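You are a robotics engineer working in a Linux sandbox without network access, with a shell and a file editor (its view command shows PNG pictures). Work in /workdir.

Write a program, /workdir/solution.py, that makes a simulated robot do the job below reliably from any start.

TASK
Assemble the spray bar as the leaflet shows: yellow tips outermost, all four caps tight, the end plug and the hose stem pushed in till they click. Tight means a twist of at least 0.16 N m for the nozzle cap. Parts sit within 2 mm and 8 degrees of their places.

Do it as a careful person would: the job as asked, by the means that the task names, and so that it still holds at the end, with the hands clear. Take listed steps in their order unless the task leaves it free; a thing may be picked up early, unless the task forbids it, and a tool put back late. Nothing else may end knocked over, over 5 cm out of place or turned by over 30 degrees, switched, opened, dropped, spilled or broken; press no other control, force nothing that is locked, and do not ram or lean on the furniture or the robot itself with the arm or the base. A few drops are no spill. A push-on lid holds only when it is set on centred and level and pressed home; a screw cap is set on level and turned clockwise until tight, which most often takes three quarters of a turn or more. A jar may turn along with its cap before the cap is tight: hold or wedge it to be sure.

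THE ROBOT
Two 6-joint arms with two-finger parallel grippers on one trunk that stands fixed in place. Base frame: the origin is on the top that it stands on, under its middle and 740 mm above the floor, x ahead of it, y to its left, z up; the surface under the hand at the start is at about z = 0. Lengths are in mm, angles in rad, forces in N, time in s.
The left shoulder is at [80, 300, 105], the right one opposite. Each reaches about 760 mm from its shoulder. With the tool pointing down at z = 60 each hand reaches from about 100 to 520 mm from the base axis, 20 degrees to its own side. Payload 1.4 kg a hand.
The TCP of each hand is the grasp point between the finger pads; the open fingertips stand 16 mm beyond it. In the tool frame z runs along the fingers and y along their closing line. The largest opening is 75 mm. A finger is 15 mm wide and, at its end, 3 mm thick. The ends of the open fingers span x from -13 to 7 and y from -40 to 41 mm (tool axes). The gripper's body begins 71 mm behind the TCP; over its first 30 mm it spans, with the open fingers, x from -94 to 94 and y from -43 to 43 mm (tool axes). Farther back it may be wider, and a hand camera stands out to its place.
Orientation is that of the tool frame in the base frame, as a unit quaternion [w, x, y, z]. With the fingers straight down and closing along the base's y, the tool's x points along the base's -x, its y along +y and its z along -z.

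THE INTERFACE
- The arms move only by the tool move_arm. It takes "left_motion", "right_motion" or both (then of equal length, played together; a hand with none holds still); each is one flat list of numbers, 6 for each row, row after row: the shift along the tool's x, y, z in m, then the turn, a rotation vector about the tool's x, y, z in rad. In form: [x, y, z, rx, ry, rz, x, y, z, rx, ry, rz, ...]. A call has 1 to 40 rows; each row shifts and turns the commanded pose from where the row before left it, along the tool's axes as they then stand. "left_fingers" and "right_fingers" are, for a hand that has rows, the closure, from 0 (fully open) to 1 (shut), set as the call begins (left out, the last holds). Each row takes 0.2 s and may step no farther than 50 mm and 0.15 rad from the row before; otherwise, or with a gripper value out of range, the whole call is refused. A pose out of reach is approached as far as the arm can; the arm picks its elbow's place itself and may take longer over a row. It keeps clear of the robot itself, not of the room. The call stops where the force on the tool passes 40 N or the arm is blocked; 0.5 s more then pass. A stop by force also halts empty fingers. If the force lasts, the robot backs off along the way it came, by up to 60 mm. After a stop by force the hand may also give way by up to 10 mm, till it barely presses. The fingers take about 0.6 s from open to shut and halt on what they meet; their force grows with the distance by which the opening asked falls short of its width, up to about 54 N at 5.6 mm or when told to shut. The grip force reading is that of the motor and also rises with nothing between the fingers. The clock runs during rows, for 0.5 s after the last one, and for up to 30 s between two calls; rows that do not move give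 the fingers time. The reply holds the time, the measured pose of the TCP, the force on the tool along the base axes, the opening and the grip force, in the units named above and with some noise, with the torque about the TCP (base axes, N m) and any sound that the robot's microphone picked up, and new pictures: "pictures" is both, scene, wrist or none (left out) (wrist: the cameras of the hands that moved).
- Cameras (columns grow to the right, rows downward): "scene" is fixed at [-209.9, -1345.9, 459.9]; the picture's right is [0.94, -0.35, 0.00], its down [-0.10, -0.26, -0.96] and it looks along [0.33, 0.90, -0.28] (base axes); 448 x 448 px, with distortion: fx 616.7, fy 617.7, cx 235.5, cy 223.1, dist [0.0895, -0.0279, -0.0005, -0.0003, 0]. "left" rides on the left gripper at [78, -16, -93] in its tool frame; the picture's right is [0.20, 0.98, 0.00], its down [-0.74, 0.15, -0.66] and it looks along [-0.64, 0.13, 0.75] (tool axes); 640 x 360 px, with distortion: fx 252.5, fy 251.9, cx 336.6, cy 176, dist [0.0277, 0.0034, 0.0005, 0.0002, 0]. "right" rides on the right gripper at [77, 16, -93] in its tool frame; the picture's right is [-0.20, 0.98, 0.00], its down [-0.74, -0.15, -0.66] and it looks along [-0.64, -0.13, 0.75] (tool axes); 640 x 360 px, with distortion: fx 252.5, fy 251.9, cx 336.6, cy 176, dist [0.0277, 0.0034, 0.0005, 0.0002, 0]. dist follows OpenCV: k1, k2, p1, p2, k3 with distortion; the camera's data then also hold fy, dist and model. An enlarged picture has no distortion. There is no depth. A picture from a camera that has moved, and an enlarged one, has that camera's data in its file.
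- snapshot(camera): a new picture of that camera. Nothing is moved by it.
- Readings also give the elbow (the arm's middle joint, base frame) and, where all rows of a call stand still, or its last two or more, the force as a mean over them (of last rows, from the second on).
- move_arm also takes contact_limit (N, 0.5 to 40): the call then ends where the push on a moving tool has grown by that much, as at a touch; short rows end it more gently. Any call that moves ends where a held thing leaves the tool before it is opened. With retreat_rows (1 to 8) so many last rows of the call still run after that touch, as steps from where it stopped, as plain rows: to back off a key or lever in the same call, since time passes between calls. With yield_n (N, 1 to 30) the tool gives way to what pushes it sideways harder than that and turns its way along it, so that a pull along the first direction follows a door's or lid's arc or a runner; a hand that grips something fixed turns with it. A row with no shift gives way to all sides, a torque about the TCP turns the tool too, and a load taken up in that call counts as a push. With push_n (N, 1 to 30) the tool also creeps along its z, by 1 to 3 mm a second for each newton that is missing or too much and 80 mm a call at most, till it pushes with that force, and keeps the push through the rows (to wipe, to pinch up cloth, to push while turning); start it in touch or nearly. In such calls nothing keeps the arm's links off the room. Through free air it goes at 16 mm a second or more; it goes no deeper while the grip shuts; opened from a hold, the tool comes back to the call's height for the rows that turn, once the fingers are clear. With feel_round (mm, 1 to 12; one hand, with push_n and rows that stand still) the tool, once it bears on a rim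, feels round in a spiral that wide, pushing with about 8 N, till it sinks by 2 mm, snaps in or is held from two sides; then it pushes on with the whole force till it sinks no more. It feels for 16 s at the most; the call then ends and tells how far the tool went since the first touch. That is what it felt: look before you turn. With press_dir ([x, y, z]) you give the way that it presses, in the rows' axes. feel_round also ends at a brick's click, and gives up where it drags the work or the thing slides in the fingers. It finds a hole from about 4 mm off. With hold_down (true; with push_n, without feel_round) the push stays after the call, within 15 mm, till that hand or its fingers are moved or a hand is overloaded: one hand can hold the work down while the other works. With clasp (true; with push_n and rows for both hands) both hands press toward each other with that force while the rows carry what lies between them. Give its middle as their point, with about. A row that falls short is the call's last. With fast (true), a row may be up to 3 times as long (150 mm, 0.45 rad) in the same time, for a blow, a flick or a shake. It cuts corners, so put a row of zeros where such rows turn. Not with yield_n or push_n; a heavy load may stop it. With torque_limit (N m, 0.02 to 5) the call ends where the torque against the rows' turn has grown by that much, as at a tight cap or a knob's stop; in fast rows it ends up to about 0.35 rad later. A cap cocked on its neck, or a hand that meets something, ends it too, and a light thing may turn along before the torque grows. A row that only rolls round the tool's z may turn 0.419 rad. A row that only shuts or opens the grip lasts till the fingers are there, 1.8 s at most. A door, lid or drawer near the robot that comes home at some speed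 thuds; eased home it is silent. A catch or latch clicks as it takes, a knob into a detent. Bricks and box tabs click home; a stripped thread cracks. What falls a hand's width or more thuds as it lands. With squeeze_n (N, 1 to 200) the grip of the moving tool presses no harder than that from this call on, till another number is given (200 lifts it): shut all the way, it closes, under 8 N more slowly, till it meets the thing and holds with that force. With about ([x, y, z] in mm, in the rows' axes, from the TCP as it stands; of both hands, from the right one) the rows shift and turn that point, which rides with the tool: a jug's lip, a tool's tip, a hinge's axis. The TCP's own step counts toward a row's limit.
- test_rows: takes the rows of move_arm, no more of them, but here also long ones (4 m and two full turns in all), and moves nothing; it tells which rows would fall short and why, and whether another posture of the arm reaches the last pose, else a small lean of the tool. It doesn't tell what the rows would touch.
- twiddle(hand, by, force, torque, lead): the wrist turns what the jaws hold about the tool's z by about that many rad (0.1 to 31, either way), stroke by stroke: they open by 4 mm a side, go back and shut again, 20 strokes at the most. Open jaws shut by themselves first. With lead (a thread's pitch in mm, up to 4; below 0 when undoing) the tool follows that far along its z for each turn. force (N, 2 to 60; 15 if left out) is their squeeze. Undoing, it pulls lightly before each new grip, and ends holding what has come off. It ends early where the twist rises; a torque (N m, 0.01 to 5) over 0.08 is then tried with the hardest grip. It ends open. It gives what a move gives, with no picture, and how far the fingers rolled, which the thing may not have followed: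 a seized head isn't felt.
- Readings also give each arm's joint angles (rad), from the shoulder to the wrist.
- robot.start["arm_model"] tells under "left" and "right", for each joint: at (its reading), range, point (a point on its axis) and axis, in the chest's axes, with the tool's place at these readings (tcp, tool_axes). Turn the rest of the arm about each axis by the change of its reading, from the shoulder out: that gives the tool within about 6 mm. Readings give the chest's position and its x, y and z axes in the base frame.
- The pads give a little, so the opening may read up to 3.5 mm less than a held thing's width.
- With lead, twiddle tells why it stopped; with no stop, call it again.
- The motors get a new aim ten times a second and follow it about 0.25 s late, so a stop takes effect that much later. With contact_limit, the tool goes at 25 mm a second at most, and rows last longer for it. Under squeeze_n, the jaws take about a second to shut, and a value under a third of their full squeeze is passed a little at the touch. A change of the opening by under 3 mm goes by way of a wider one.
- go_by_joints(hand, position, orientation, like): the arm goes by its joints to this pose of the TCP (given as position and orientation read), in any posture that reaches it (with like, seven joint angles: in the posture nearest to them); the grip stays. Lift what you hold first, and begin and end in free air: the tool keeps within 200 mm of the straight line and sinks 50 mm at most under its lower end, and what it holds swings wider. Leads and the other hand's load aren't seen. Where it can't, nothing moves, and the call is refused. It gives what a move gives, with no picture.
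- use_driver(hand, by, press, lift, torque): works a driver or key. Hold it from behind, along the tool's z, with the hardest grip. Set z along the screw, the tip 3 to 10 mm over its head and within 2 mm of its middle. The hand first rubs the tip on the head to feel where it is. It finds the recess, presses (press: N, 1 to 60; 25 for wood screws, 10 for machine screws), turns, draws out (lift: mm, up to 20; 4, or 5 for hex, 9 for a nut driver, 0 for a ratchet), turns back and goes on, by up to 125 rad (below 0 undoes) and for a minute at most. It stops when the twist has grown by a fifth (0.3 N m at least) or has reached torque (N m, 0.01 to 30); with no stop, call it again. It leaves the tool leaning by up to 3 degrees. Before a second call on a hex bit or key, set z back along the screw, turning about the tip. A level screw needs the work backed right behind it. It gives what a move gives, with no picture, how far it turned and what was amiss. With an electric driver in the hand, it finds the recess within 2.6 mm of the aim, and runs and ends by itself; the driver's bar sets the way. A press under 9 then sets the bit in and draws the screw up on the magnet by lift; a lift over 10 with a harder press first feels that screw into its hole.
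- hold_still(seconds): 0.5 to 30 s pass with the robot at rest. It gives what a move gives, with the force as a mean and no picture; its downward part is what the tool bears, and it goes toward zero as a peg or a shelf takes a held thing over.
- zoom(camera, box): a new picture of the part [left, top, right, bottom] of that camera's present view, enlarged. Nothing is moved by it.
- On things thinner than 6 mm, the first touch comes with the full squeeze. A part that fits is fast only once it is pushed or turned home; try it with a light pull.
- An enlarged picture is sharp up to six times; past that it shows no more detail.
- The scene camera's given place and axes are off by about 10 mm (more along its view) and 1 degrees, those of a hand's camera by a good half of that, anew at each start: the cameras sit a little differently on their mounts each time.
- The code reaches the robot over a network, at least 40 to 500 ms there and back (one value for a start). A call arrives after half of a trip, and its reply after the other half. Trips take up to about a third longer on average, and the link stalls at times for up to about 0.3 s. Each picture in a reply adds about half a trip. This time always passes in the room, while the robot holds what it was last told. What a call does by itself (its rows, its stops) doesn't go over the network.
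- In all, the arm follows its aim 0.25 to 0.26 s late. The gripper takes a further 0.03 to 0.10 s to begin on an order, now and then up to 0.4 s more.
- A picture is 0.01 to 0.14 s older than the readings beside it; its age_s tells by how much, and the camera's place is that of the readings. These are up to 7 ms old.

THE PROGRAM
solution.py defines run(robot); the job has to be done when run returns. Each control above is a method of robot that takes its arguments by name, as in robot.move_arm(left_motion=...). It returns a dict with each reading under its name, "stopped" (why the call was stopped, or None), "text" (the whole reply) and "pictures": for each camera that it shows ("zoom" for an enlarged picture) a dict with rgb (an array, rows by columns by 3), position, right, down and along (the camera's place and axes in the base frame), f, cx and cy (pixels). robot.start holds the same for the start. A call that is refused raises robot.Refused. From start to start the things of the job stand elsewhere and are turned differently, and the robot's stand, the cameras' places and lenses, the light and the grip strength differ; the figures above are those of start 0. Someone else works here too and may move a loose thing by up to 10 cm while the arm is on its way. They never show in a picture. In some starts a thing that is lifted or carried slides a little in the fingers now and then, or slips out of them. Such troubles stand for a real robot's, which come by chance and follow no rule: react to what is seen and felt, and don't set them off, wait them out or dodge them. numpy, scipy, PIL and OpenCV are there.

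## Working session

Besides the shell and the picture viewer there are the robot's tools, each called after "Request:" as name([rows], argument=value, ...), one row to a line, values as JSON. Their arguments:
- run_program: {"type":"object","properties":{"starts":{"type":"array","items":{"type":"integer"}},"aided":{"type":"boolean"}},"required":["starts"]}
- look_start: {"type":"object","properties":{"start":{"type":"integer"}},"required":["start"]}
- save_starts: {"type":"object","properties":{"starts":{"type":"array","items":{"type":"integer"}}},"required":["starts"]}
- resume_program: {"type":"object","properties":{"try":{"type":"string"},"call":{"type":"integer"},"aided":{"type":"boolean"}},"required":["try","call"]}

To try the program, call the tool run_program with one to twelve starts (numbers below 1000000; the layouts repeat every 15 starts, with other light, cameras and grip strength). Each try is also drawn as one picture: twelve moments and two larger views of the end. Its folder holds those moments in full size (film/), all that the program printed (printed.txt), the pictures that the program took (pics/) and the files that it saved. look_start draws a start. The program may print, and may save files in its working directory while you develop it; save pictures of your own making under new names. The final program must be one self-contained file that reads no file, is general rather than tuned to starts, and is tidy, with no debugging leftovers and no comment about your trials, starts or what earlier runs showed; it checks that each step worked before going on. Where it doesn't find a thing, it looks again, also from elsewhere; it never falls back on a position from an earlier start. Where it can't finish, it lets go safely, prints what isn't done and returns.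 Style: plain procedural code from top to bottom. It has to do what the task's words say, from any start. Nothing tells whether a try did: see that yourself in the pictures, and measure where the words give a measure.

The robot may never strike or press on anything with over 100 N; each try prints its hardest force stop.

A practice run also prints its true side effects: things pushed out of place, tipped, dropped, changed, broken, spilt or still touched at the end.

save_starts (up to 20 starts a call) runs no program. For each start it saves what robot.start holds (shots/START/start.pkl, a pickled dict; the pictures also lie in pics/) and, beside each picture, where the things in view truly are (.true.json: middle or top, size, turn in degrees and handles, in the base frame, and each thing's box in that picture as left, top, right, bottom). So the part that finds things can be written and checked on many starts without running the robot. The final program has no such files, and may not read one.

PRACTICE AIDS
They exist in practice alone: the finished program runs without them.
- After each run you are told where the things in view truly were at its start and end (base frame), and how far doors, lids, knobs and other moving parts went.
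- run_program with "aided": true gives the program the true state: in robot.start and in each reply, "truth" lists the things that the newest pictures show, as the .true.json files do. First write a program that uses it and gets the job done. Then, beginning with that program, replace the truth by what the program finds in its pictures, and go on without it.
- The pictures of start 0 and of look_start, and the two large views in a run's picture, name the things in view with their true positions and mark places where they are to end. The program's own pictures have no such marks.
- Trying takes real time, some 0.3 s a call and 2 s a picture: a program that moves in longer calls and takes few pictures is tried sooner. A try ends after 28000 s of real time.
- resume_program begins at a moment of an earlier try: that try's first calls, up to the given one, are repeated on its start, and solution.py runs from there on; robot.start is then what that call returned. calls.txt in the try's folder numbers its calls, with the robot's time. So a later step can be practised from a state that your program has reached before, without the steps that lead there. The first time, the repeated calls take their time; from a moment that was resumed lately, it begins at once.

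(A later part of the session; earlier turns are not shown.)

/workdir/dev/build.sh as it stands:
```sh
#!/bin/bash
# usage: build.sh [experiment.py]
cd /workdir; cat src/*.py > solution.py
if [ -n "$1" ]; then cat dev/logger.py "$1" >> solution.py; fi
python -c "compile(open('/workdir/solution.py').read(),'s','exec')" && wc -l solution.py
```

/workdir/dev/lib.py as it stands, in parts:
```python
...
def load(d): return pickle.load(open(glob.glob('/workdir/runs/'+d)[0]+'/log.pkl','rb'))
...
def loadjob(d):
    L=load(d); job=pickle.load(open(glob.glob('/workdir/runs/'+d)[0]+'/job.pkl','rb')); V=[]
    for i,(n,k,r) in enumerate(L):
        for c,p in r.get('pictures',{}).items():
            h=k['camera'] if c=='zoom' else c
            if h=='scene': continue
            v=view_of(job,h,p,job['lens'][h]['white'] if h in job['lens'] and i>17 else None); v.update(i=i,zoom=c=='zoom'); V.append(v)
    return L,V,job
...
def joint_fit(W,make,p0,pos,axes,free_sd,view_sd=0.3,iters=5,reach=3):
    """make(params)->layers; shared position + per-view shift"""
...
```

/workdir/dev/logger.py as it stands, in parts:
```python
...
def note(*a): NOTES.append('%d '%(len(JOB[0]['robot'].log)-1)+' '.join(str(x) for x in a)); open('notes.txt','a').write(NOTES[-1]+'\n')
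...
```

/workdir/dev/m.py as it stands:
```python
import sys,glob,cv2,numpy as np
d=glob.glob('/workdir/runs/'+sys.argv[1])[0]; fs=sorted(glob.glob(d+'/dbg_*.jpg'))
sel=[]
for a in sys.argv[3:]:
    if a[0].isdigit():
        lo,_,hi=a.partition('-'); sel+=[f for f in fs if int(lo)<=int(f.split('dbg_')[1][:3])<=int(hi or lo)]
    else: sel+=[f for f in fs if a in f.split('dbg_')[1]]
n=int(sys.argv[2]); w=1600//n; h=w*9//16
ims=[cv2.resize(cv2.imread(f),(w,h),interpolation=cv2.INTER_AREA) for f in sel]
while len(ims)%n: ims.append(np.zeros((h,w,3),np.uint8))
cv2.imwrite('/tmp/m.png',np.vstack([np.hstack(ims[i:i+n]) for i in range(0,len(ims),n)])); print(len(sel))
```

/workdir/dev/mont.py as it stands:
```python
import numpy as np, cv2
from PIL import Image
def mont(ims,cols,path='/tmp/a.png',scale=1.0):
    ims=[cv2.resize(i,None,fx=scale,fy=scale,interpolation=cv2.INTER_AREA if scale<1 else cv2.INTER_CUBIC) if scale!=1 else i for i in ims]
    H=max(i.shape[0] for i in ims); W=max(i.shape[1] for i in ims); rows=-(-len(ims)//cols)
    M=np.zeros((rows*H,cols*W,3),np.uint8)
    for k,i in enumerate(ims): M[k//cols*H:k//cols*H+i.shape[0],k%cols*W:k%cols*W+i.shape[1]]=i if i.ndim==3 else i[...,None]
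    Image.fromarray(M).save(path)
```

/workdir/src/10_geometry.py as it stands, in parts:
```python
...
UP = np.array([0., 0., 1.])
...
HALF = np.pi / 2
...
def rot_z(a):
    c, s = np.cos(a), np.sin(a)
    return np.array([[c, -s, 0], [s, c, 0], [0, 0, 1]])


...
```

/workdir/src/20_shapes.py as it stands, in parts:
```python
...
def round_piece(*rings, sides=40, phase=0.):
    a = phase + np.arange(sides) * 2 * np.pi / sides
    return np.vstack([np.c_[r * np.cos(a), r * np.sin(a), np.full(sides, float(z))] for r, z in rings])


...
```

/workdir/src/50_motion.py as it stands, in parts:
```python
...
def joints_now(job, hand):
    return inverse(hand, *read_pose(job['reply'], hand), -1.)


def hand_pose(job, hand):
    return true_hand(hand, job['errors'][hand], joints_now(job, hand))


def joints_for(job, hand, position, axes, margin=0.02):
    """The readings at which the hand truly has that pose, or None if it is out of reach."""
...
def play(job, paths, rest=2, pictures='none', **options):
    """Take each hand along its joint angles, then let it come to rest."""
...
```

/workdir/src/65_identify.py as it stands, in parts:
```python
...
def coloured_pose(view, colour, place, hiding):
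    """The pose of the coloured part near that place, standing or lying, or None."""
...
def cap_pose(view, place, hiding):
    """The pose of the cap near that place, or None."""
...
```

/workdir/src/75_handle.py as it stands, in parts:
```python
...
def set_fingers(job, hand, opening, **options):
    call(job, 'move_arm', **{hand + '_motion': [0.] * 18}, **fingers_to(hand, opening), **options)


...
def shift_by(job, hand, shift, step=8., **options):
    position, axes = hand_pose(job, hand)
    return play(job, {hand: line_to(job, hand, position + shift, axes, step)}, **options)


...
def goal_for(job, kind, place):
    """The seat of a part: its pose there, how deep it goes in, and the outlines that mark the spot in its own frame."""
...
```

```bash
cd /workdir; for s in 4 6; do echo == $s; grep -n "" runs/011_start$s/notes.txt | sed -n '/ cap \[/,$p' | grep -v "held\|goal\|None$\|pick miss" | cut -d: -f2- | sed 's/the commanded pose is now the measured one//g; s/np.float64//g' | cut -c1-250; done
```

```text
== 4
56 cap [ 383.42 -294.65    0.  ] {'cost': (1.7971056727635304), 'hand': 'right', 'spin': (6.021385919380436), 'lean': 0.15} 0 2.5
58  examined [-0.81  0.38 -1.41] 0.999994230800205
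58 cap [ 382.61 -294.27   -1.41] {'cost': (2.155316765221376), 'hand': 'right', 'spin': (3.4033920413889427), 'lean': 0.15} 0 1.3
60  examined [-0.29 -0.68  0.  ] 0.9999955869102715
64   at grip [0.46 0.25 0.95] None [0.4, 0.1, 1.1]
65   gripped 28.8 27.3
68   aside [ 1.02 -1.72  0.  ] gap 21.0 askew 1.3
70   aside [ 0.72 -0.18  0.  ] gap 5.5 askew 0.1
72   aside [0.03 0.17 0.  ] gap 4.4 askew 0.1
73   push 20.4 [  0.31   0.04 -18.6 ] None [1.76, 0.49, 1.59] 28.8 []
75   push 6 [ 0.1  -0.44 -5.5 ] None [1.68, 0.62, 1.18] 28.8 []
76   push 3 [-0.3  -0.48 -9.3 ] None [0.76, 0.53, 0.96] 28.8 []
77   push 3 [ -0.     0.21 -10.7 ] None [0.3, 0.01, 0.99] 28.8 []
78   push 3 [  1.51  -0.61 -13.52] None [0.68, 0.12, 1.34] 28.8 []
80  stroke 13 None [ 1.53 -0.59 22.66] 1.3915222033020358 [1.2, 0.7, -0.3] [-0.24, 0.04, 0.05] 28.8 [] [([340.0, -177.0, 84.0], 0, -75.0)]
82  stroke 5 None [ 1.25 -0.37 22.46] 1.9191019380586853 [2.0, 1.5, 2.4] [-0.1, 0.23, 0.06] 28.8 [] [([340.0, -177.0, 84.0], 0, -105.0)]
85  back 24 None [ 0.45  0.78 21.22] [-0.05, -0.03, 0.02]
87  grip 28.4 25.8 [-0.04, 0.23, -0.01]
88  stroke 13 None [ 2.94 -0.82 20.77] 0.3747037197195757 [-0.4, -0.1, -0.5] [0.01, -0.01, 0.12] 28.5 [] [([340.0, -177.0, 83.0], 0, 166.0)]
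90  stroke 13 None [ 0.67 -2.58 20.06] 1.9190469844027467 [1.6, -0.1, -0.3] [-0.15, 0.08, 0.04] 28.5 [] [([340.0, -177.0, 82.0], 0, 75.0)]
93  back 24 None [ 0.04  2.77 20.7 ] [-0.02, -0.01, -0.02]
95  grip 28.5 27.6 [0.05, 0.28, -0.03]
96  stroke 13 None [ 5.93 -0.82 19.92] 0.37487728630685635 [0.5, -0.1, -0.4] [0.04, -0.02, 0.07] 28.5 [] [([340.0, -177.0, 82.0], 0, -14.0)]
98  stroke 13 None [ 0.49 -5.97 19.36] 1.9171752789614322 [0.9, 0.3, 0.2] [-0.06, -0.01, 0.06] 28.5 [] [([340.0, -177.0, 81.0], 0, -105.0)]
101  back 24 None [-0.47  5.86 20.11] [-0.02, -0.04, -0.02]
103  grip 28.5 25.7 [-0.02, 0.49, -0.01]
104  stroke 13 None [ 9.22 -0.23 20.24] 0.38105477993368747 [-1.2, -0.9, -0.3] [0.13, -0.08, 0.07] 28.4 [] [([340.0, -177.0, 80.0], 0, 167.0)]
106  stroke 13 None [ 0.99 -9.16 19.5 ] 1.917990517774614 [0.6, -0.1, -0.2] [-0.03, -0.08, 0.06] 28.3 [] [([340.0, -177.0, 80.0], 0, 78.0)]
109  back 24 None [-2.09  9.16 20.65] [0.0, -0.01, -0.03]
111  grip 26.2 25.9 [-0.01, -0.1, -0.03]
112  stroke 13 None [21.37  6.18 22.6 ] 0.3653510683865831 [1.7, 0.3, 0.3] [0.04, 0.12, 0.23] 4.3 [] [([340.0, -177.0, 79.0], 0, 26.0)]
118   after False [0. 0. 0.] [([340.0, -177.0, 79.0], 0, 23.0)]
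121 look True [384.28 244.82  10.12] [-0.3   0.95 -0.  ]
121 plug [384.28 244.82  10.12] {'cost': (2.1953216343482342), 'hand': 'left', 'spin': (3.141592653589793), 'lean': -1.423907002071717} orange 1.3
123  examined [ 0.3  -2.74 -0.24] 0.01351538473714714
127   at grip [0.21 0.01 0.07] None [0.5, -0.2, 0.1]
128   gripped 22.3 27.5
131   aside [-0.12 -0.    3.65] gap 19.6 askew 0.9
133   aside [-0.26 -0.    0.35] gap 4.4 askew 0.3
134   push 7.4 [ 0.24 -7.45 -0.34] None [-2.26, 2.18, -0.93] 22.3 []
135   push 4 [ 0.57 -9.93 -1.03] None [-1.99, 2.21, -1.49] 22.3 []
136   push 4 [  0.19 -13.21  -0.95] None [-1.38, 2.14, -1.59] 22.3 []
137   push 3 [  0.51 -16.59  -0.98] None [-1.74, 1.97, -1.81] 22.3 []
138   push 3 [  0.52 -18.18  -0.97] None [-1.3, 3.01, -1.44] 22.3 []
139   push 3 [  0.24 -18.57  -1.14] None [-1.34, 3.36, -0.74] 22.3 []
140   push 3 [  0.14 -18.67  -0.92] None [-0.87, 3.69, -0.58] 22.3 []
140 [([340.0, 111.0, 40.0], 88, -98.0)] []
141  at [ 0.33  0.53 -0.71]
142   push -4 [0.1 0.5 0. ] None [1.36, 0.23, -0.03] 22.3 []
143   push -4 [ 0.79  1.69 -0.  ] None [1.83, -1.56, 0.2] 22.3 []
143 [([340.0, 111.0, 40.0], 88, -103.0)] []
146   after True [ 0.99  2.44 -1.45] [([340.0, 111.0, 40.0], 90, 63.0)] []
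149 look True [ 433.72 -301.96    9.16] [-0.01 -1.    0.02]
149 stem [ 433.72 -301.96    9.16] {'cost': (2.3829685709427864), 'hand': 'right', 'spin': (3.141592653589793), 'lean': -1.2031927360264536} blue 1.2
151  examined [-1.13  0.18  0.56] -0.0035297389287742924
155   at grip [-1.15 -0.04  0.54] None [-0.4, -0.1, 0.5]
156   gripped 21.9 27.2
159   aside [2.01 0.01 1.97] gap 17.3 askew 1.0
161   aside [0.52 0.   1.88] gap 4.0 askew 0.3
163   aside [-0.18 -0.   -1.68] gap 5.7 askew 0.3
165   aside [ 0.25  0.   -0.64] gap 3.8 askew 0.4
166   push 6.8 [-0.99  7.43  0.25] None [0.77, -0.88, -0.02] 21.9 []
167   push 4 [-1.12  8.52 -0.09] None [-0.54, -1.88, -0.83] 21.9 []
168   push 4 [ 0.03 10.09  0.25] None [-0.19, -2.36, -0.96] 21.9 []
169   push 3 [ 0.31 10.58 -0.08] None [0.27, -3.07, -1.05] 21.9 []
170   push 3 [ 0.58 12.25 -0.23] None [-0.08, -2.05, -0.95] 21.9 []
171   push 3 [ 0.53 16.12 -0.55] None [0.78, -1.8, -1.68] 21.9 []
172   push 3 [ 0.71 18.39 -0.57] None [0.93, -2.46, -1.39] 21.9 []
172 [([340.0, 111.0, 40.0], 90, 63.0)] [([339.0, -242.0, 41.0], 87, -49.0)]
173  at [ 0.68 -1.43 -1.25]
174   push -4 [ 0.21 -0.79  0.02] None [0.01, 0.16, -2.32] 21.9 []
175   push -4 [ 0.35 -1.76 -0.43] None [1.07, 1.03, -0.72] 21.9 []
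175 [([340.0, 111.0, 40.0], 90, 63.0)] [([340.0, -242.0, 41.0], 89, -32.0)]
178   after False [0. 0. 0.] [([340.0, 111.0, 40.0], 90, 63.0)] [([340.0, -242.0, 40.0], 91, 5.0)]
== 6
56 cap [415.83 237.43   0.  ] {'cost': (1.6783616709458085), 'hand': 'left', 'spin': (6.021385919380436), 'lean': 0.15} 3 2.3
58  examined [-0.14 -1.89 -0.28] 0.9999878184708548
58 cap [415.69 235.54  -0.28] {'cost': (1.7745388378128533), 'hand': 'left', 'spin': (0.0), 'lean': 0.15} 3 1.3
60  examined [-1.38  3.32 -0.98] 0.9999836111683917
64   at grip [-0.15 -1.28 -1.4 ] None [-0.3, -0.5, 1.0]
65   gripped 29.2 26.5
68   aside [1.31 0.18 0.  ] gap 21.7 askew 1.7
70   aside [ 0.72 -0.16  0.  ] gap 5.2 askew 0.4
72   aside [-0.84  0.36  0.  ] gap 5.5 askew 0.2
74   aside [1.05 0.01 0.  ] gap 4.7 askew 0.2
75   push 20.7 [ -0.07  -0.3  -19.89] None [0.91, -0.15, 0.87] 29.2 []
77   push 6 [ 0.21 -0.3  -5.1 ] None [0.54, -0.72, 1.09] 29.2 []
78   push 3 [-0.49  0.21 -8.7 ] None [1.87, -1.0, 0.67] 29.2 []
79   push 3 [ -0.29  -0.3  -11.01] None [1.07, -1.13, 2.7] 29.2 []
80   push 3 [ -0.19  -0.2  -11.11] None [1.87, -1.6, 4.17] 29.2 []
82  stroke 13 None [-1.24 -1.52 27.93] 1.5217463126250073 [1.7, -1.6, 3.7] [-0.02, 0.24, -0.01] 29.2 [] [([340.0, 157.0, 84.0], 0, 59.0)]
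84  stroke 4 None [-1.17 -0.28 27.4 ] 1.9301441477493237 [1.2, -1.7, 4.1] [0.07, 0.16, 0.04] 29.2 [] [([340.0, 157.0, 84.0], 0, 36.0)]
87  back 24 None [ 2.13 -0.29 22.79] [-0.03, -0.01, 0.01]
89  grip 29.4 26.6 [0.04, 0.02, -0.05]
90  stroke 13 None [ 0.73 -1.53 22.42] 0.3838346237604934 [1.1, -0.6, 1.2] [-0.08, 0.09, 0.06] 29.4 [] [([340.0, 157.0, 83.0], 0, -53.0)]
92  stroke 13 None [-1.48 -0.27 21.48] 1.9288254714399218 [1.1, -1.5, -0.1] [-0.02, 0.03, 0.07] 29.4 [] [([340.0, 157.0, 82.0], 0, -143.0)]
95  back 24 None [ 3.18  0.19 21.35] [-0.04, 0.01, 0.02]
97  grip 29.6 25.9 [0.11, 0.09, 0.01]
98  stroke 13 None [ 0.91 -2.22 20.42] 0.3838303376951675 [-2.0, -0.8, 0.5] [-0.04, -0.05, 0.06] 29.6 [] [([340.0, 157.0, 82.0], 0, 129.0)]
100  stroke 13 None [-2.68 -1.64 19.74] 1.9271701748675965 [1.6, -0.8, 1.0] [-0.07, 0.02, 0.04] 29.2 [] [([340.0, 157.0, 81.0], 0, 38.0)]
103  back 24 None [ 3.7  -1.53 20.32] [0.0, -0.05, 0.0]
105  grip 29.1 27.0 [0.22, 0.17, -0.02]
106  stroke 13 None [ 1.09 -1.81 19.45] 0.3907342855100815 [-1.4, -0.7, 0.1] [0.17, -0.24, 0.09] 29.2 [] [([340.0, 157.0, 80.0], 0, -50.0)]
108  stroke 13 None [-2.13 -1.12 18.98] 1.9368138227760037 [-0.1, -0.1, -0.3] [-0.02, 0.07, 0.04] 29.1 [] [([340.0, 157.0, 80.0], 0, -140.0)]
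111  back 24 None [ 2.64  1.18 17.97] [-0.01, 0.0, -0.03]
113  grip 29.4 26.1 [0.23, 0.28, -0.03]
114  stroke 13 stopped in row 12 (left hand): the torque grew by the amount asked;  [ 2.04 -3.78 18.26] 0.2938916716393348 [-1.8, 0.8, -0.5] [-0.02, -0.08, -0.03] 28.4 ['stopped in row 12 (left hand): the torque grew by the amount asked; '] [([340.0,
118   after False [0. 0. 0.] [([340.0, 157.0, 79.0], 0, 149.0)]
120 look True [473.27 308.31  10.66] [ 0.22  0.97 -0.01]
120 plug [473.27 308.31  10.66] {'cost': (2.9792316519479947), 'hand': 'left', 'spin': (3.141592653589793), 'lean': -1.2264337628968303} orange 1.2
122  examined [-3.48 -2.01  0.29] 0.005899949576261085
126   at grip [ 0.87 -1.04 -0.57] None [0.5, -0.3, 0.5]
127   gripped 21.9 26.9
130   aside [ 3.12 -0.    6.87] gap 20.6 askew 0.3
132   aside [-1.31  0.   -0.77] gap 4.1 askew 0.7
134   aside [-0.75  0.   -0.6 ] gap 3.9 askew 0.2
136   aside [ 0.44 -0.    0.75] gap 5.2 askew 0.3
137   push 8.2 [ 0.4  -7.39 -0.7 ] None [-0.76, 0.96, -0.06] 21.9 []
138   push 4 [  0.16 -10.78  -0.97] None [-0.58, 0.92, -0.04] 21.9 []
139   push 4 [ -0.39 -14.67  -1.07] None [-0.01, 0.5, 0.05] 21.9 []
140   push 3 [ -0.27 -16.96  -1.58] None [-1.58, 1.73, -0.4] 21.9 []
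141   push 3 [ -0.34 -17.26  -1.54] None [-2.26, 2.53, -0.03] 21.9 []
142   push 3 [ -0.4  -17.85  -1.17] None [-0.59, 2.92, 0.28] 21.9 []
143   push 3 [ -0.57 -18.15  -1.02] None [-0.85, 3.28, 0.37] 21.9 []
143 [([340.0, 211.0, 40.0], 88, -124.0)] []
144  at [ 0.04  2.38 -0.22]
145   push -4 [0.19 0.49 0.09] None [-1.17, 1.31, -0.19] 21.9 []
146   push -4 [0.86 1.89 0.17] None [-1.64, -0.27, 0.1] 21.9 []
146 [([340.0, 211.0, 40.0], 89, -132.0)] []
149   after False [0. 0. 0.] [([340.0, 211.0, 40.0], 90, 170.0)] []
152 look True [ 436.83 -198.26    9.39] [ 0.44 -0.9   0.01]
152 stem [ 436.83 -198.26    9.39] {'cost': (2.106610589259933), 'hand': 'right', 'spin': (3.141592653589793), 'lean': -1.4063274765251226} blue 1.1
154  examined [-1.42 -1.37  0.73] 0.00024298981733071693
158   at grip [-0.24 -0.23 -0.94] None [-0.4, -1.4, 0.5]
159   gripped 21.9 27.1
162   aside [-0.56  0.    1.65] gap 17.1 askew 0.7
164   aside [-0.62  0.   -0.16] gap 5.9 askew 0.3
165   push 8.9 [0.18 8.92 0.54] None [-1.49, -1.75, -0.83] 21.9 []
166   push 4 [0.19 9.91 0.06] None [-1.4, -2.51, -1.39] 21.9 []
167   push 4 [ 0.5  12.17 -0.85] None [-1.18, -1.55, -1.1] 21.9 []
168   push 3 [ 0.8  14.65 -0.57] None [-1.89, -2.36, -1.63] 21.9 []
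169   push 3 [ 0.69 18.32 -0.77] None [-1.83, -2.39, -1.54] 21.9 []
170   push 3 [ 0.88 20.8  -1.  ] None [-1.85, -3.35, -1.61] 21.9 []
171   push 3 [ 0.9  21.1  -0.97] None [-1.38, -3.46, -1.67] 21.9 []
171 [([340.0, 211.0, 40.0], 90, 170.0)] [([340.0, -140.0, 41.0], 88, -104.0)]
172  at [-0.13 -3.89  2.83]
173   push -4 [ 0.1 -0.3  0.1] None [1.27, -0.56, -0.83] 21.9 []
174   push -4 [ 0.7  -2.08 -0.1 ] None [2.7, 2.17, -0.37] 21.9 []
174 [([340.0, 211.0, 40.0], 90, 170.0)] [([340.0, -140.0, 41.0], 88, -107.0)]
177   after False [0. 0. 0.] [([340.0, 211.0, 40.0], 90, 170.0)] [([340.0, -140.0, 40.0], 90, 148.0)]
```

```bash
cd /workdir; python dev/m.py 011_start10 4 22-40 | tail -1; ls runs/011_start10/dbg* | wc -l; ls runs/011_start7/dbg* | tail -3
```

```text
19
78
runs/011_start7/dbg_012_042_refit.jpg
runs/011_start7/dbg_013_044_refit.jpg
runs/011_start7/dbg_014_048_held.jpg
```

View /tmp/m.png

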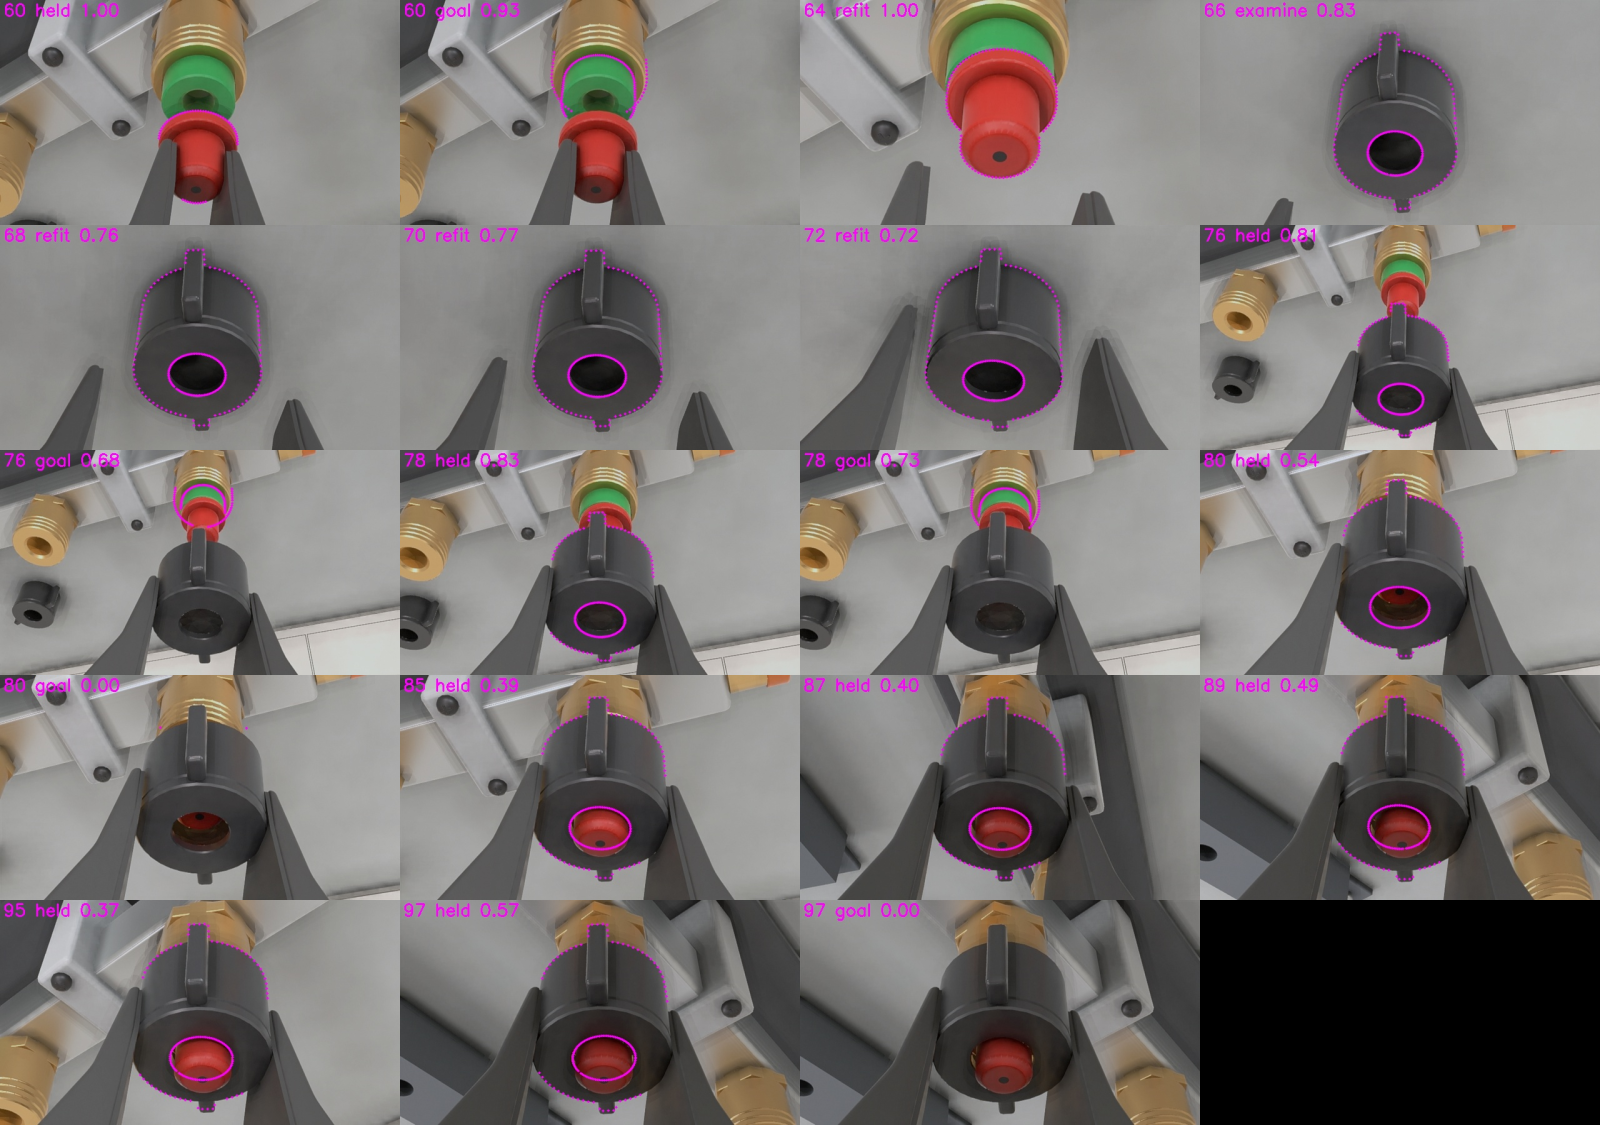

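```bash
cd /workdir; ls runs/011_start10/ | grep dbg | tail -36 | tr '\n' ' '; python - <<'E'
import cv2,glob,numpy as np
fs=sorted(glob.glob('/workdir/runs/011_start10/dbg_*'))
pick=[f for f in fs if any(k in f for k in ('122_refit','126_exam','130_refit','134_goal','140_held','140_goal','148_goal','153_refit','158_exam','164_refit','168_goal','172_held','172_goal','180_held','185_refit'))]
pick+=sorted(glob.glob('/workdir/runs/011_start7/dbg_*'))[-1:]
ims=[cv2.resize(cv2.imread(f),(400,225),interpolation=cv2.INTER_AREA) for f in pick]
while len(ims)%4: ims.append(ims[0]*0)
cv2.imwrite('/tmp/m.png',np.vstack([np.hstack(ims[i:i+4]) for i in range(0,len(ims),4)]))
E
```

```text
dbg_043_105_held.jpg dbg_044_105_goal.jpg dbg_045_111_held.jpg dbg_046_113_held.jpg dbg_047_113_goal.jpg dbg_048_119_held.jpg dbg_049_122_refit.jpg dbg_050_124_examine.jpg dbg_051_126_examine.jpg dbg_052_128_refit.jpg dbg_053_130_refit.jpg dbg_054_134_held.jpg dbg_055_134_goal.jpg dbg_056_136_held.jpg dbg_057_136_goal.jpg dbg_058_138_held.jpg dbg_059_138_goal.jpg dbg_060_140_held.jpg dbg_061_140_goal.jpg dbg_062_148_held.jpg dbg_063_148_goal.jpg dbg_064_153_refit.jpg dbg_065_156_examine.jpg dbg_066_158_examine.jpg dbg_067_160_refit.jpg dbg_068_162_refit.jpg dbg_069_164_refit.jpg dbg_070_168_held.jpg dbg_071_168_goal.jpg dbg_072_170_held.jpg dbg_073_170_goal.jpg dbg_074_172_held.jpg dbg_075_172_goal.jpg dbg_076_180_held.jpg dbg_077_180_goal.jpg dbg_078_185_refit.jpg 
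```

View /tmp/m.png

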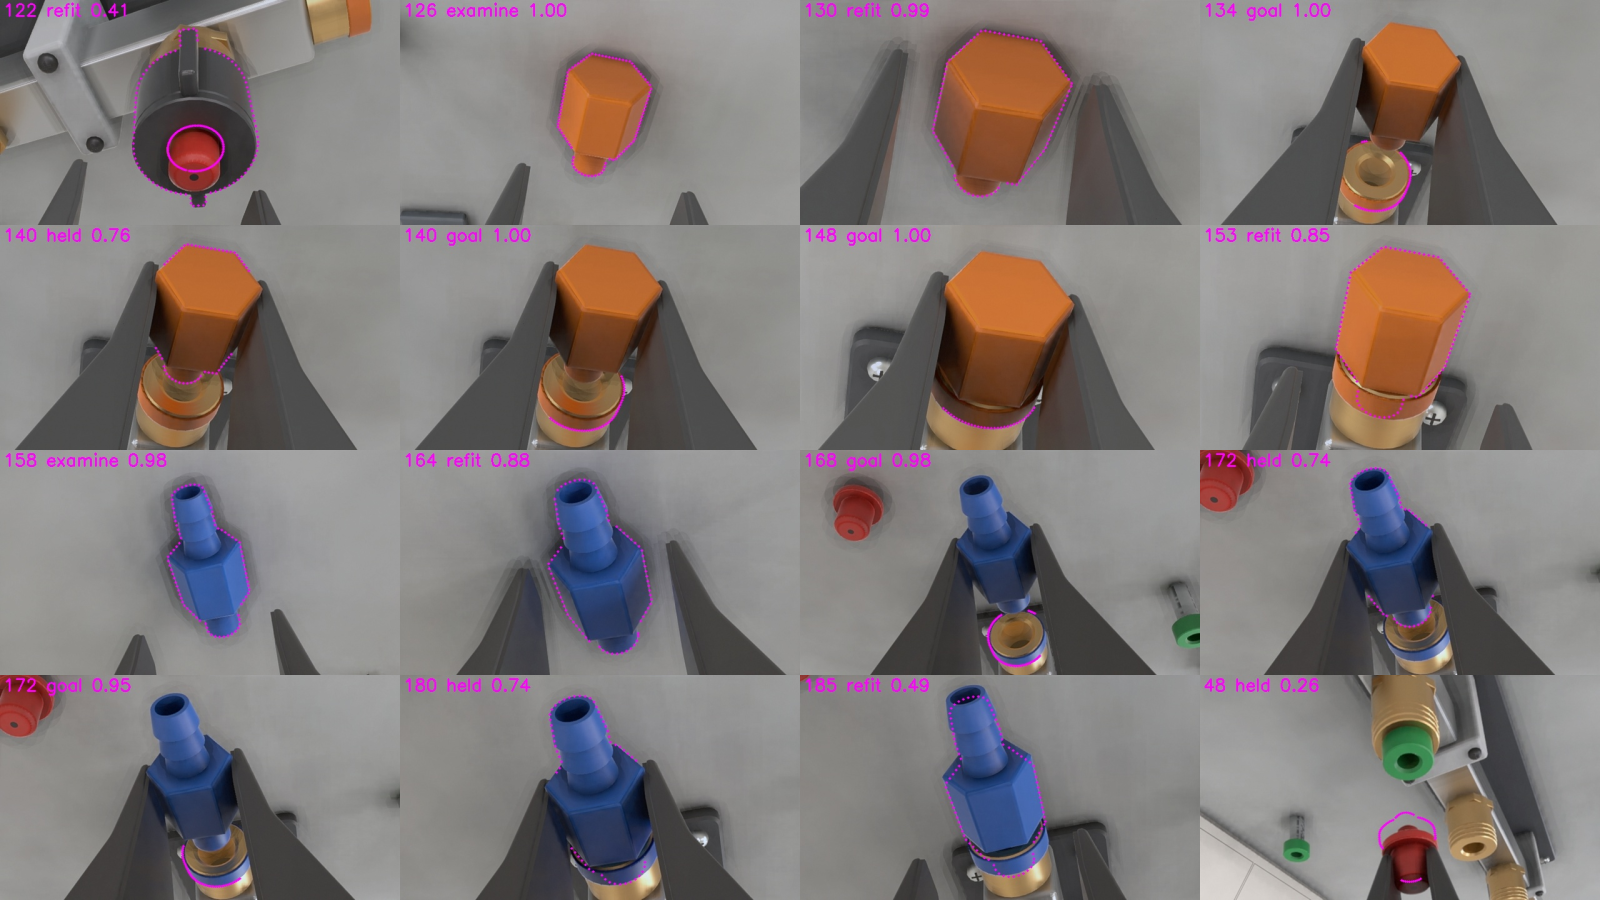

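```bash
cd /workdir; cat > dev/resume.py <<'E'
import sys,pickle,base64,zlib,glob
job=pickle.load(open(glob.glob('/workdir/runs/'+sys.argv[1])[0]+'/job.pkl','rb'))
for h in job['lens']: job['lens'][h]={k:v for k,v in job['lens'][h].items() if k in ('f','centre','dist','white')}
job['marks']=[]
print("SAVED=%r\ndef restore(job):\n    import base64,zlib\n    job.update(pickle.loads(zlib.decompress(base64.b64decode(SAVED))))\n"%base64.b64encode(zlib.compress(pickle.dumps(job))))
E
cat > /tmp/e4.py <<'E'
def extra(r): return [l for l in r['text'].split('\n') if not l.startswith(('left','right','chest','time_s'))]
def main(job):
    restore(job); h='left'; centre=goal_for(job,'cap',3)['position']
    set_fingers(job,h,0,squeeze_n=200); tot=0
    for a in [0.8]+[0.07]*26:
        p,R=hand_pose(job,h); path=[joints_now(job,h)]
        for b in np.linspace(0,-a,int(a/0.12)+2)[1:]: path.append(joints_for(job,h,p,rot_z(b)@R,-0.1))
        r=play(job,{h:path},3); tot+=a; R=hand_pose(job,h)[1]
        note(round(tot,2),'yaw',round(np.degrees(np.arctan2(R[1,1],R[0,1])),1),r[h+'_moment'],r[h+'_force'],r[h+'_width'],r[h+'_finger_force'],r['stopped'],extra(r))
    set_fingers(job,h,58); shift_by(job,h,30*UP,pictures='wrist'); note(job['reply']['truth'])
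E
python dev/resume.py 011_start10 | cat - /tmp/e4.py > /tmp/e.py; dev/build.sh /tmp/e.py; sed -n 115,120p runs/011_start10/calls.txt
```

```text
1357 solution.py
115 283.9 s move_arm
116 284.2 s zoom
117 286.9 s move_arm
118 290.5 s move_arm
119 290.8 s zoom
120 292.6 s move_arm
```

Request:
resume_program(try="011_start10", call=117, aided=true)

```text
start 10: the program ran to its end; ended at 331 s after 30 calls; force stops 0; side effects: none; picture: runs/012_start10/film.png
truly, at the start (base frame, mm): tip filter middle [263.0, -86.0, 15.0], turned -14.0 degrees; spray tip middle [263.0, 259.0, 11.0], turned 22.0 degrees; tip filter middle [271.0, 57.0, 15.0], turned 143.0 degrees; spray tip middle [389.0, -174.0, 11.0], turned -161.0 degrees; tip filter middle [219.0, 350.0, 15.0], turned -42.0 degrees; spray tip middle [412.0, 147.0, 11.0], turned -125.0 degrees; tip filter middle [161.0, -163.0, 15.0], turned -129.0 degrees; spray tip middle [118.0, -5.0, 11.0], turned -155.0 degrees; nozzle cap middle [197.0, 423.0, 11.0], turned 15.0 degrees; nozzle cap middle [422.0, 212.0, 11.0], turned 3.0 degrees; nozzle cap middle [427.0, -4.0, 11.0], turned 106.0 degrees; nozzle cap middle [322.0, -325.0, 11.0], turned 158.0 degrees; end plug middle [279.0, 329.0, 10.0], turned -124.0 degrees; hose stem middle [517.0, -218.0, 10.0], turned 107.0 degrees; spray bar leaflet middle [611.0, 84.0, 133.0], turned -90.0 degrees; clogged screen middle [410.0, -640.0, 25.0], turned -90.0 degrees
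truly, at the end (base frame, mm): tip filter middle [263.0, -86.0, 15.0], turned -14.0 degrees; spray tip middle [263.0, 259.0, 11.0], turned 22.0 degrees; tip filter middle [219.0, 350.0, 15.0], turned -42.0 degrees; spray tip middle [340.0, 158.0, 89.0], turned -125.0 degrees; tip filter middle [161.0, -163.0, 15.0], turned -129.0 degrees; spray tip middle [118.0, -5.0, 11.0], turned -155.0 degrees; nozzle cap middle [197.0, 423.0, 11.0], turned 15.0 degrees; nozzle cap middle [340.0, 157.0, 79.0], turned -10.0 degrees; nozzle cap middle [427.0, -4.0, 11.0], turned 106.0 degrees; nozzle cap middle [322.0, -325.0, 11.0], turned 158.0 degrees; end plug middle [279.0, 329.0, 10.0], turned -124.0 degrees; hose stem middle [517.0, -218.0, 10.0], turned 107.0 degrees; spray bar leaflet middle [611.0, 84.0, 133.0], turned -90.0 degrees; clear strainer dome middle [230.0, -660.0, 29.0], turned -90.0 degrees; blue ring nut middle [320.0, -640.0, 9.0], turned -90.0 degrees; clogged screen middle [410.0, -640.0, 25.0], turned -90.0 degrees
```

```bash
cd /workdir; cut -c1-200 runs/012_start10/notes.txt
```

```text
2 0.8 yaw 83.0 [0.38, -0.06, 0.08] [-1.3, -2.3, -0.6] 28.1 51.3 None []
3 0.87 yaw 79.1 [0.39, -0.02, 0.16] [0.4, -3.9, 0.3] 28.1 51.1 None []
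4 0.94 yaw 75.4 [0.4, -0.01, 0.24] [0.3, -3.1, 0.0] 28.1 51.0 None []
5 1.01 yaw 71.6 [0.44, -0.1, 0.2] [-1.2, -2.2, -0.4] 28.1 50.8 None []
6 1.08 yaw 68.1 [0.6, -0.07, 0.33] [-0.9, -3.4, 0.7] 28.1 51.4 None []
7 1.15 yaw 64.0 [0.43, -0.06, 0.31] [0.0, -3.7, -0.1] 28.1 50.8 None []
8 1.22 yaw 60.2 [0.58, -0.14, 0.36] [-1.6, -3.4, 0.1] 28.4 51.0 None []
9 1.29 yaw 57.8 [0.53, -0.3, 0.63] [-0.9, -4.1, -0.4] 28.4 51.1 None []
10 1.36 yaw 54.8 [0.46, -0.08, 0.78] [-0.8, -3.9, 0.8] 28.4 51.5 None []
11 1.43 yaw 48.0 [0.32, -0.23, 0.3] [-1.2, -2.9, 0.3] 27.8 47.9 None []
12 1.5 yaw 43.8 [0.24, -0.27, 0.28] [-2.6, -3.2, 0.1] 26.7 44.4 None []
13 1.57 yaw 41.5 [0.55, -0.58, 0.62] [-2.7, -4.0, 0.7] 27.0 44.0 None []
14 1.64 yaw 39.2 [0.45, -0.4, 0.87] [-1.6, -5.0, -1.3] 27.0 44.3 None []
15 1.71 yaw 37.6 [0.54, -0.53, 1.19] [-3.5, -3.6, 0.1] 27.0 45.5 None []
16 1.78 yaw 33.5 [0.61, -0.41, 1.24] [-2.7, -4.3, 0.3] 27.8 48.7 None []
17 1.85 yaw 29.5 [0.65, -0.54, 1.27] [-2.8, -5.9, -0.9] 28.2 51.4 None []
18 1.92 yaw 25.2 [0.66, -0.56, 1.23] [-0.6, -7.3, -0.8] 28.7 51.9 None []
19 1.99 yaw 13.6 [-0.05, -0.02, 0.04] [0.2, -0.8, 0.3] 0.0 40.7 stopped in row 4 (left hand): the held thing left the tool; the commanded pose is now the measured one ['stopped in row 4 (left hand): t
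20 2.06 yaw 9.8 [-0.05, -0.01, 0.04] [-1.4, -0.1, -0.6] 0.0 40.5 None []
21 2.13 yaw 5.6 [-0.03, -0.05, 0.05] [-1.3, 0.1, -1.0] 0.0 40.0 None []
22 2.2 yaw 1.9 [0.01, 0.02, 0.05] [-0.8, -1.2, 0.5] 0.0 40.0 None []
23 2.27 yaw -2.0 [-0.03, 0.0, 0.0] [-1.4, 1.1, -1.1] 0.0 40.2 None []
24 2.34 yaw -6.1 [-0.03, 0.01, 0.03] [-0.2, -0.1, -0.7] 0.0 39.9 None []
25 2.41 yaw -10.2 [-0.07, 0.01, 0.01] [0.7, -0.2, -0.4] 0.0 40.2 None []
26 2.48 yaw -14.3 [-0.02, -0.03, 0.01] [-0.8, 0.6, -0.4] 0.0 39.8 None []
27 2.55 yaw -18.2 [-0.01, -0.04, -0.02] [0.4, 0.7, 0.2] 0.0 39.4 None []
28 2.62 yaw -22.2 [0.0, 0.02, 0.02] [-0.9, -0.9, -0.8] 0.0 39.9 None []
30 [{'name': 'tip filter', 'centre': [263.0, -86.0, 15.0], 'size': [18.0, 17.0, 30.0], 'yaw': -14.0, 'tilt': 0, 'foot_top_z': [0.0, 30.0]}, {'name': 'spray tip', 'centre': [263.0, 259.0, 11.0], 'size'
```

```bash
cd /workdir; cat > /tmp/a.py <<'E'
exec(open('dev/lib.py').read())
import re
def mc(p):
    r,c0,c1,w,t,z0,z1,rh,cw=p
    wing=lambda s: np.array([(s*x,y,z) for x,z in ((14,z0),(w-cw,z0),(w,z0+cw),(w,z1-cw),(w-cw,z1),(14,z1)) for y in (-t,t)])
    return [([round_piece((r-c0,0),(r,c0),(r,22-c1),(r-c1,22),sides=60),wing(1),wing(-1)],'black',0,23),([round_piece((rh,22),(rh,21.9))],'black',0,23)]
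def mp(p):
    r,c,l0,R,c2,l1=p
    return [([round_piece((r-c,0),(r,c),(r,l0)),round_piece((R-c2,l0),(R,l0+c2),(R,l1-c2),(R-c2,l1),sides=6,phase=HALF)],'orange',0,60)]
def ms(p):
    r,c,l0,R,c2,l1,a,b,e,z=p
    return [([round_piece((r-c,0),(r,c),(r,l0)),round_piece((R-c2,l0),(R,l0+c2),(R,l1-c2),(R-c2,l1),sides=6,phase=HALF),round_piece((a,l1),(b,z),(e,51))],'blue',0,60)]
def start(v,colour,place):
    f=cap_pose(v,np.array(place),()) if colour=='black' else coloured_pose(v,colour,np.array(place),())
    return f['position'],f['axes']
out=[]
for d,ci,cp,pi_,pp,si,sp in (('011_start10',(66,68,70),(427,209.5,11),(124,126,128),(282,328,10),(156,158,160,162),(519,-218,10)),
                             ('011_start4',(58,60,62),(382,-295,11),(121,123,125),(379,260,10),(149,151,153),(433,-327,10)),
                             ('011_start6',(58,60,62),(415,237,11),(120,122,124),(476,323,10),(152,154,156),(448,-221,10))):
    L,V,job=loadjob(d)
    for idx,pl,col,mk,p0,sd in ((ci,cp,'black',mc,[15,.4,.6,21,2,3,19,6.7,.5],[.001,.3,.3,.3,.3,2,2,.5,.3]),(pi_,pp,'orange',mp,[5,1.1,13,11.45,.5,33],[.5,.3,1,.001,.3,.2]),(si,sp,'blue',ms,[6,1.1,13,11.45,.5,33,5.2,5.5,4.5,44],[.5,.3,1,.001,.3,1,.5,.5,.5,1])):
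        W=[v for v in V if v['i'] in idx and v['zoom']]
        pos,ax=start(W[-1],col,pl)
        p,pos,off,ims,e=joint_fit(W,mk,p0,pos,ax,np.array(sd),1.5,iters=4)
        print(col,p,pos+off.mean(0),round(e,3)); out.append(ims[-1])
mont(out,3,scale=0.83)
E
time python /tmp/a.py
```

```text
black [15.    0.   -0.05 23.41  1.66  6.1  18.95  6.66  0.29] [427.81 209.46  -2.19] 0.038
orange [ 5.    1.04 13.04 11.45  0.38 32.68] [279.42 311.03  10.16] 0.015
blue [ 5.95  1.26 13.12 11.45  0.55 33.02  5.12  5.58  4.64 46.21] [ 534.04 -197.47   10.9 ] 0.024
black [15.    0.47  0.   20.34  1.69  1.61 21.57  6.67  0.02] [ 382.34 -294.59   -1.44] 0.041
orange [ 4.99  1.09 12.98 11.45  0.51 32.78] [384.35 243.16  10.05] 0.017
blue [ 5.9   1.13 13.   11.45  0.5  32.89  4.98  5.63  4.58 45.8 ] [ 432.89 -301.87    9.77] 0.023
black [15.    0.41  0.03 20.89  1.96  2.74 20.91  6.62  0.  ] [415.1  237.54  -0.73] 0.038
orange [ 5.01  1.08 12.84 11.45  0.62 32.91] [470.96 307.19  11.05] 0.015
blue [ 5.84  1.25 13.82 11.45  0.   32.48  5.22  5.5   4.56 46.51] [ 435.92 -199.36   10.48] 0.053
real	0m26.383s
user	0m30.057s
sys	0m1.498s
```

View /tmp/a.png

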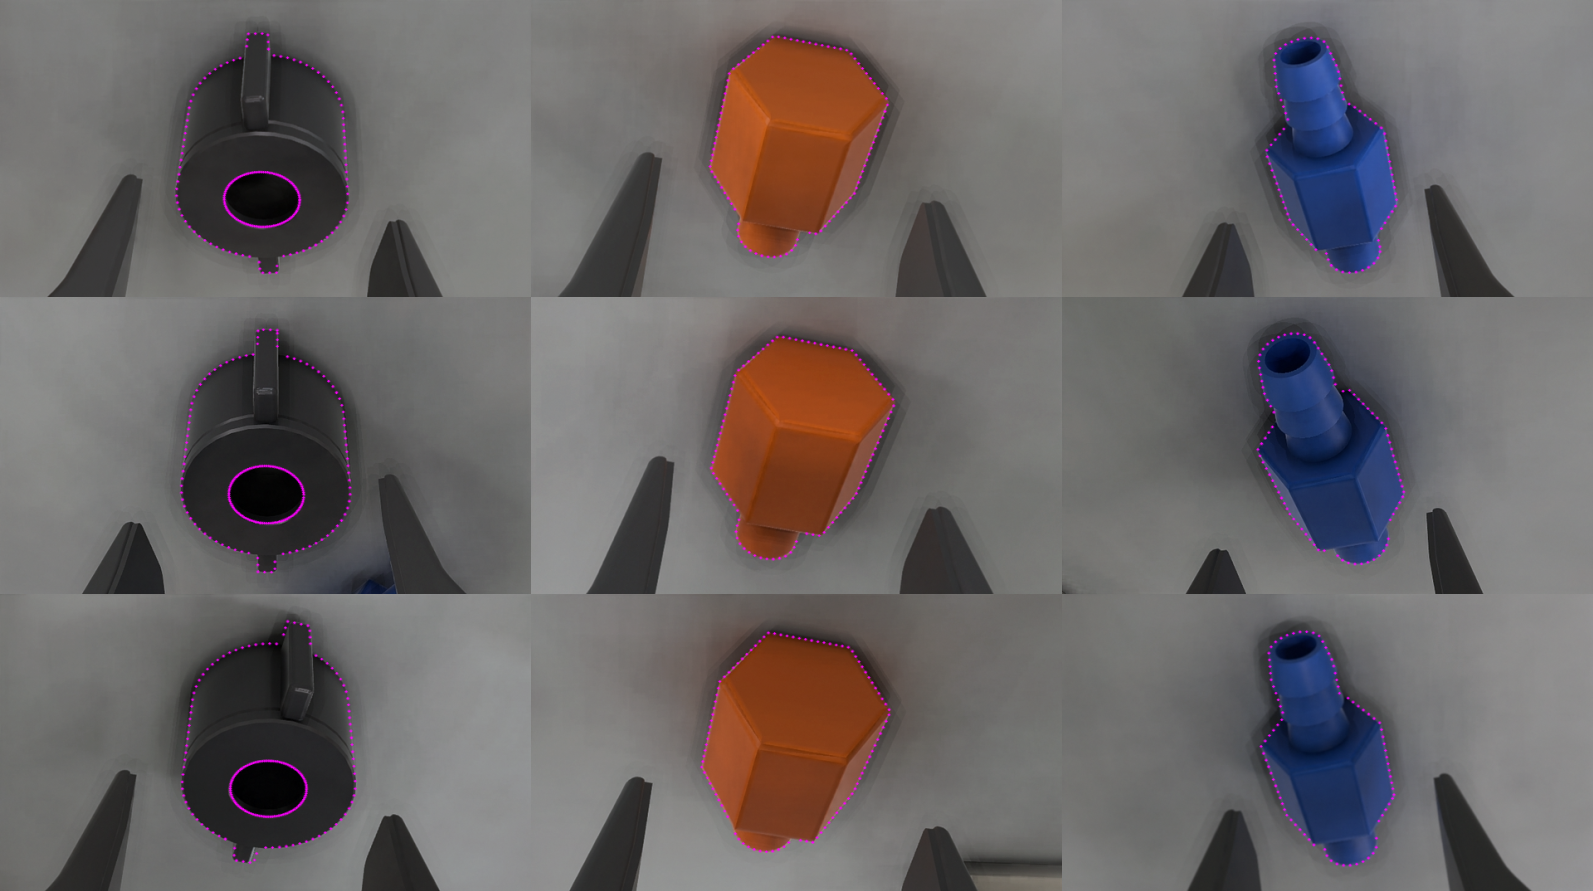

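```bash
cd /workdir; cat > /tmp/a.py <<'E'
exec(open('dev/lib.py').read())
def mc(p):
    r,r2,c0,c1,t,z0,z1,rh,h=p; w=21; cw=0.5
    wing=lambda s: np.array([(s*x,y,z) for x,z in ((14,z0),(w-cw,z0),(w,z0+cw),(w,z1-cw),(w-cw,z1),(14,z1)) for y in (-t,t)])
    return [([round_piece((r-c0,0),(r,c0),(r,h-2),sides=60),round_piece((r2,h-2),(r2,h-c1),(r2-c1,h),sides=60),wing(1),wing(-1)],'black',0,23),([round_piece((rh,h),(rh,h-.1))],'black',0,23)]
out=[]
for d,ci,cp in (('011_start10',(66,68,70,72),(427,209.5,11)),('011_start4',(58,60,62,64),(382,-295,11)),('011_start6',(58,60,62,64),(415,237,11))):
    L,V,job=loadjob(d)
    W=[v for v in V if v['i'] in ci[:3] and v['zoom']]
    f=cap_pose(W[-1],np.array(cp),())
    p,pos,off,ims,e=joint_fit(W,mc,[15,15,.4,.4,1.8,3,21,6.7,22],f['position'],f['axes'],np.array([.001,.3,.3,.3,.3,2,2,.5,.5]),1.5,iters=5)
    print(p,pos+off.mean(0),round(e,3)); out.append(cv2.resize((np.clip(W[-1]['rgb']*2,0,1)*255).astype(np.uint8)[:,170:470],None,fx=1.7,fy=1.7))
mont(out,3)
E
time python /tmp/a.py
```

```text
[15.   15.05  0.21 -0.2   1.95  2.18 22.31  6.73 22.77] [428.86 209.4   -4.14] 0.036
[15.   15.17  0.3   0.05  1.67  2.21 21.83  6.72 22.29] [ 382.86 -295.14   -2.76] 0.037
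[15.   15.02  0.36 -0.    1.86  2.39 21.28  6.64 22.13] [415.15 237.69  -1.2 ] 0.037
real	0m19.994s
user	0m20.017s
sys	0m1.115s
```

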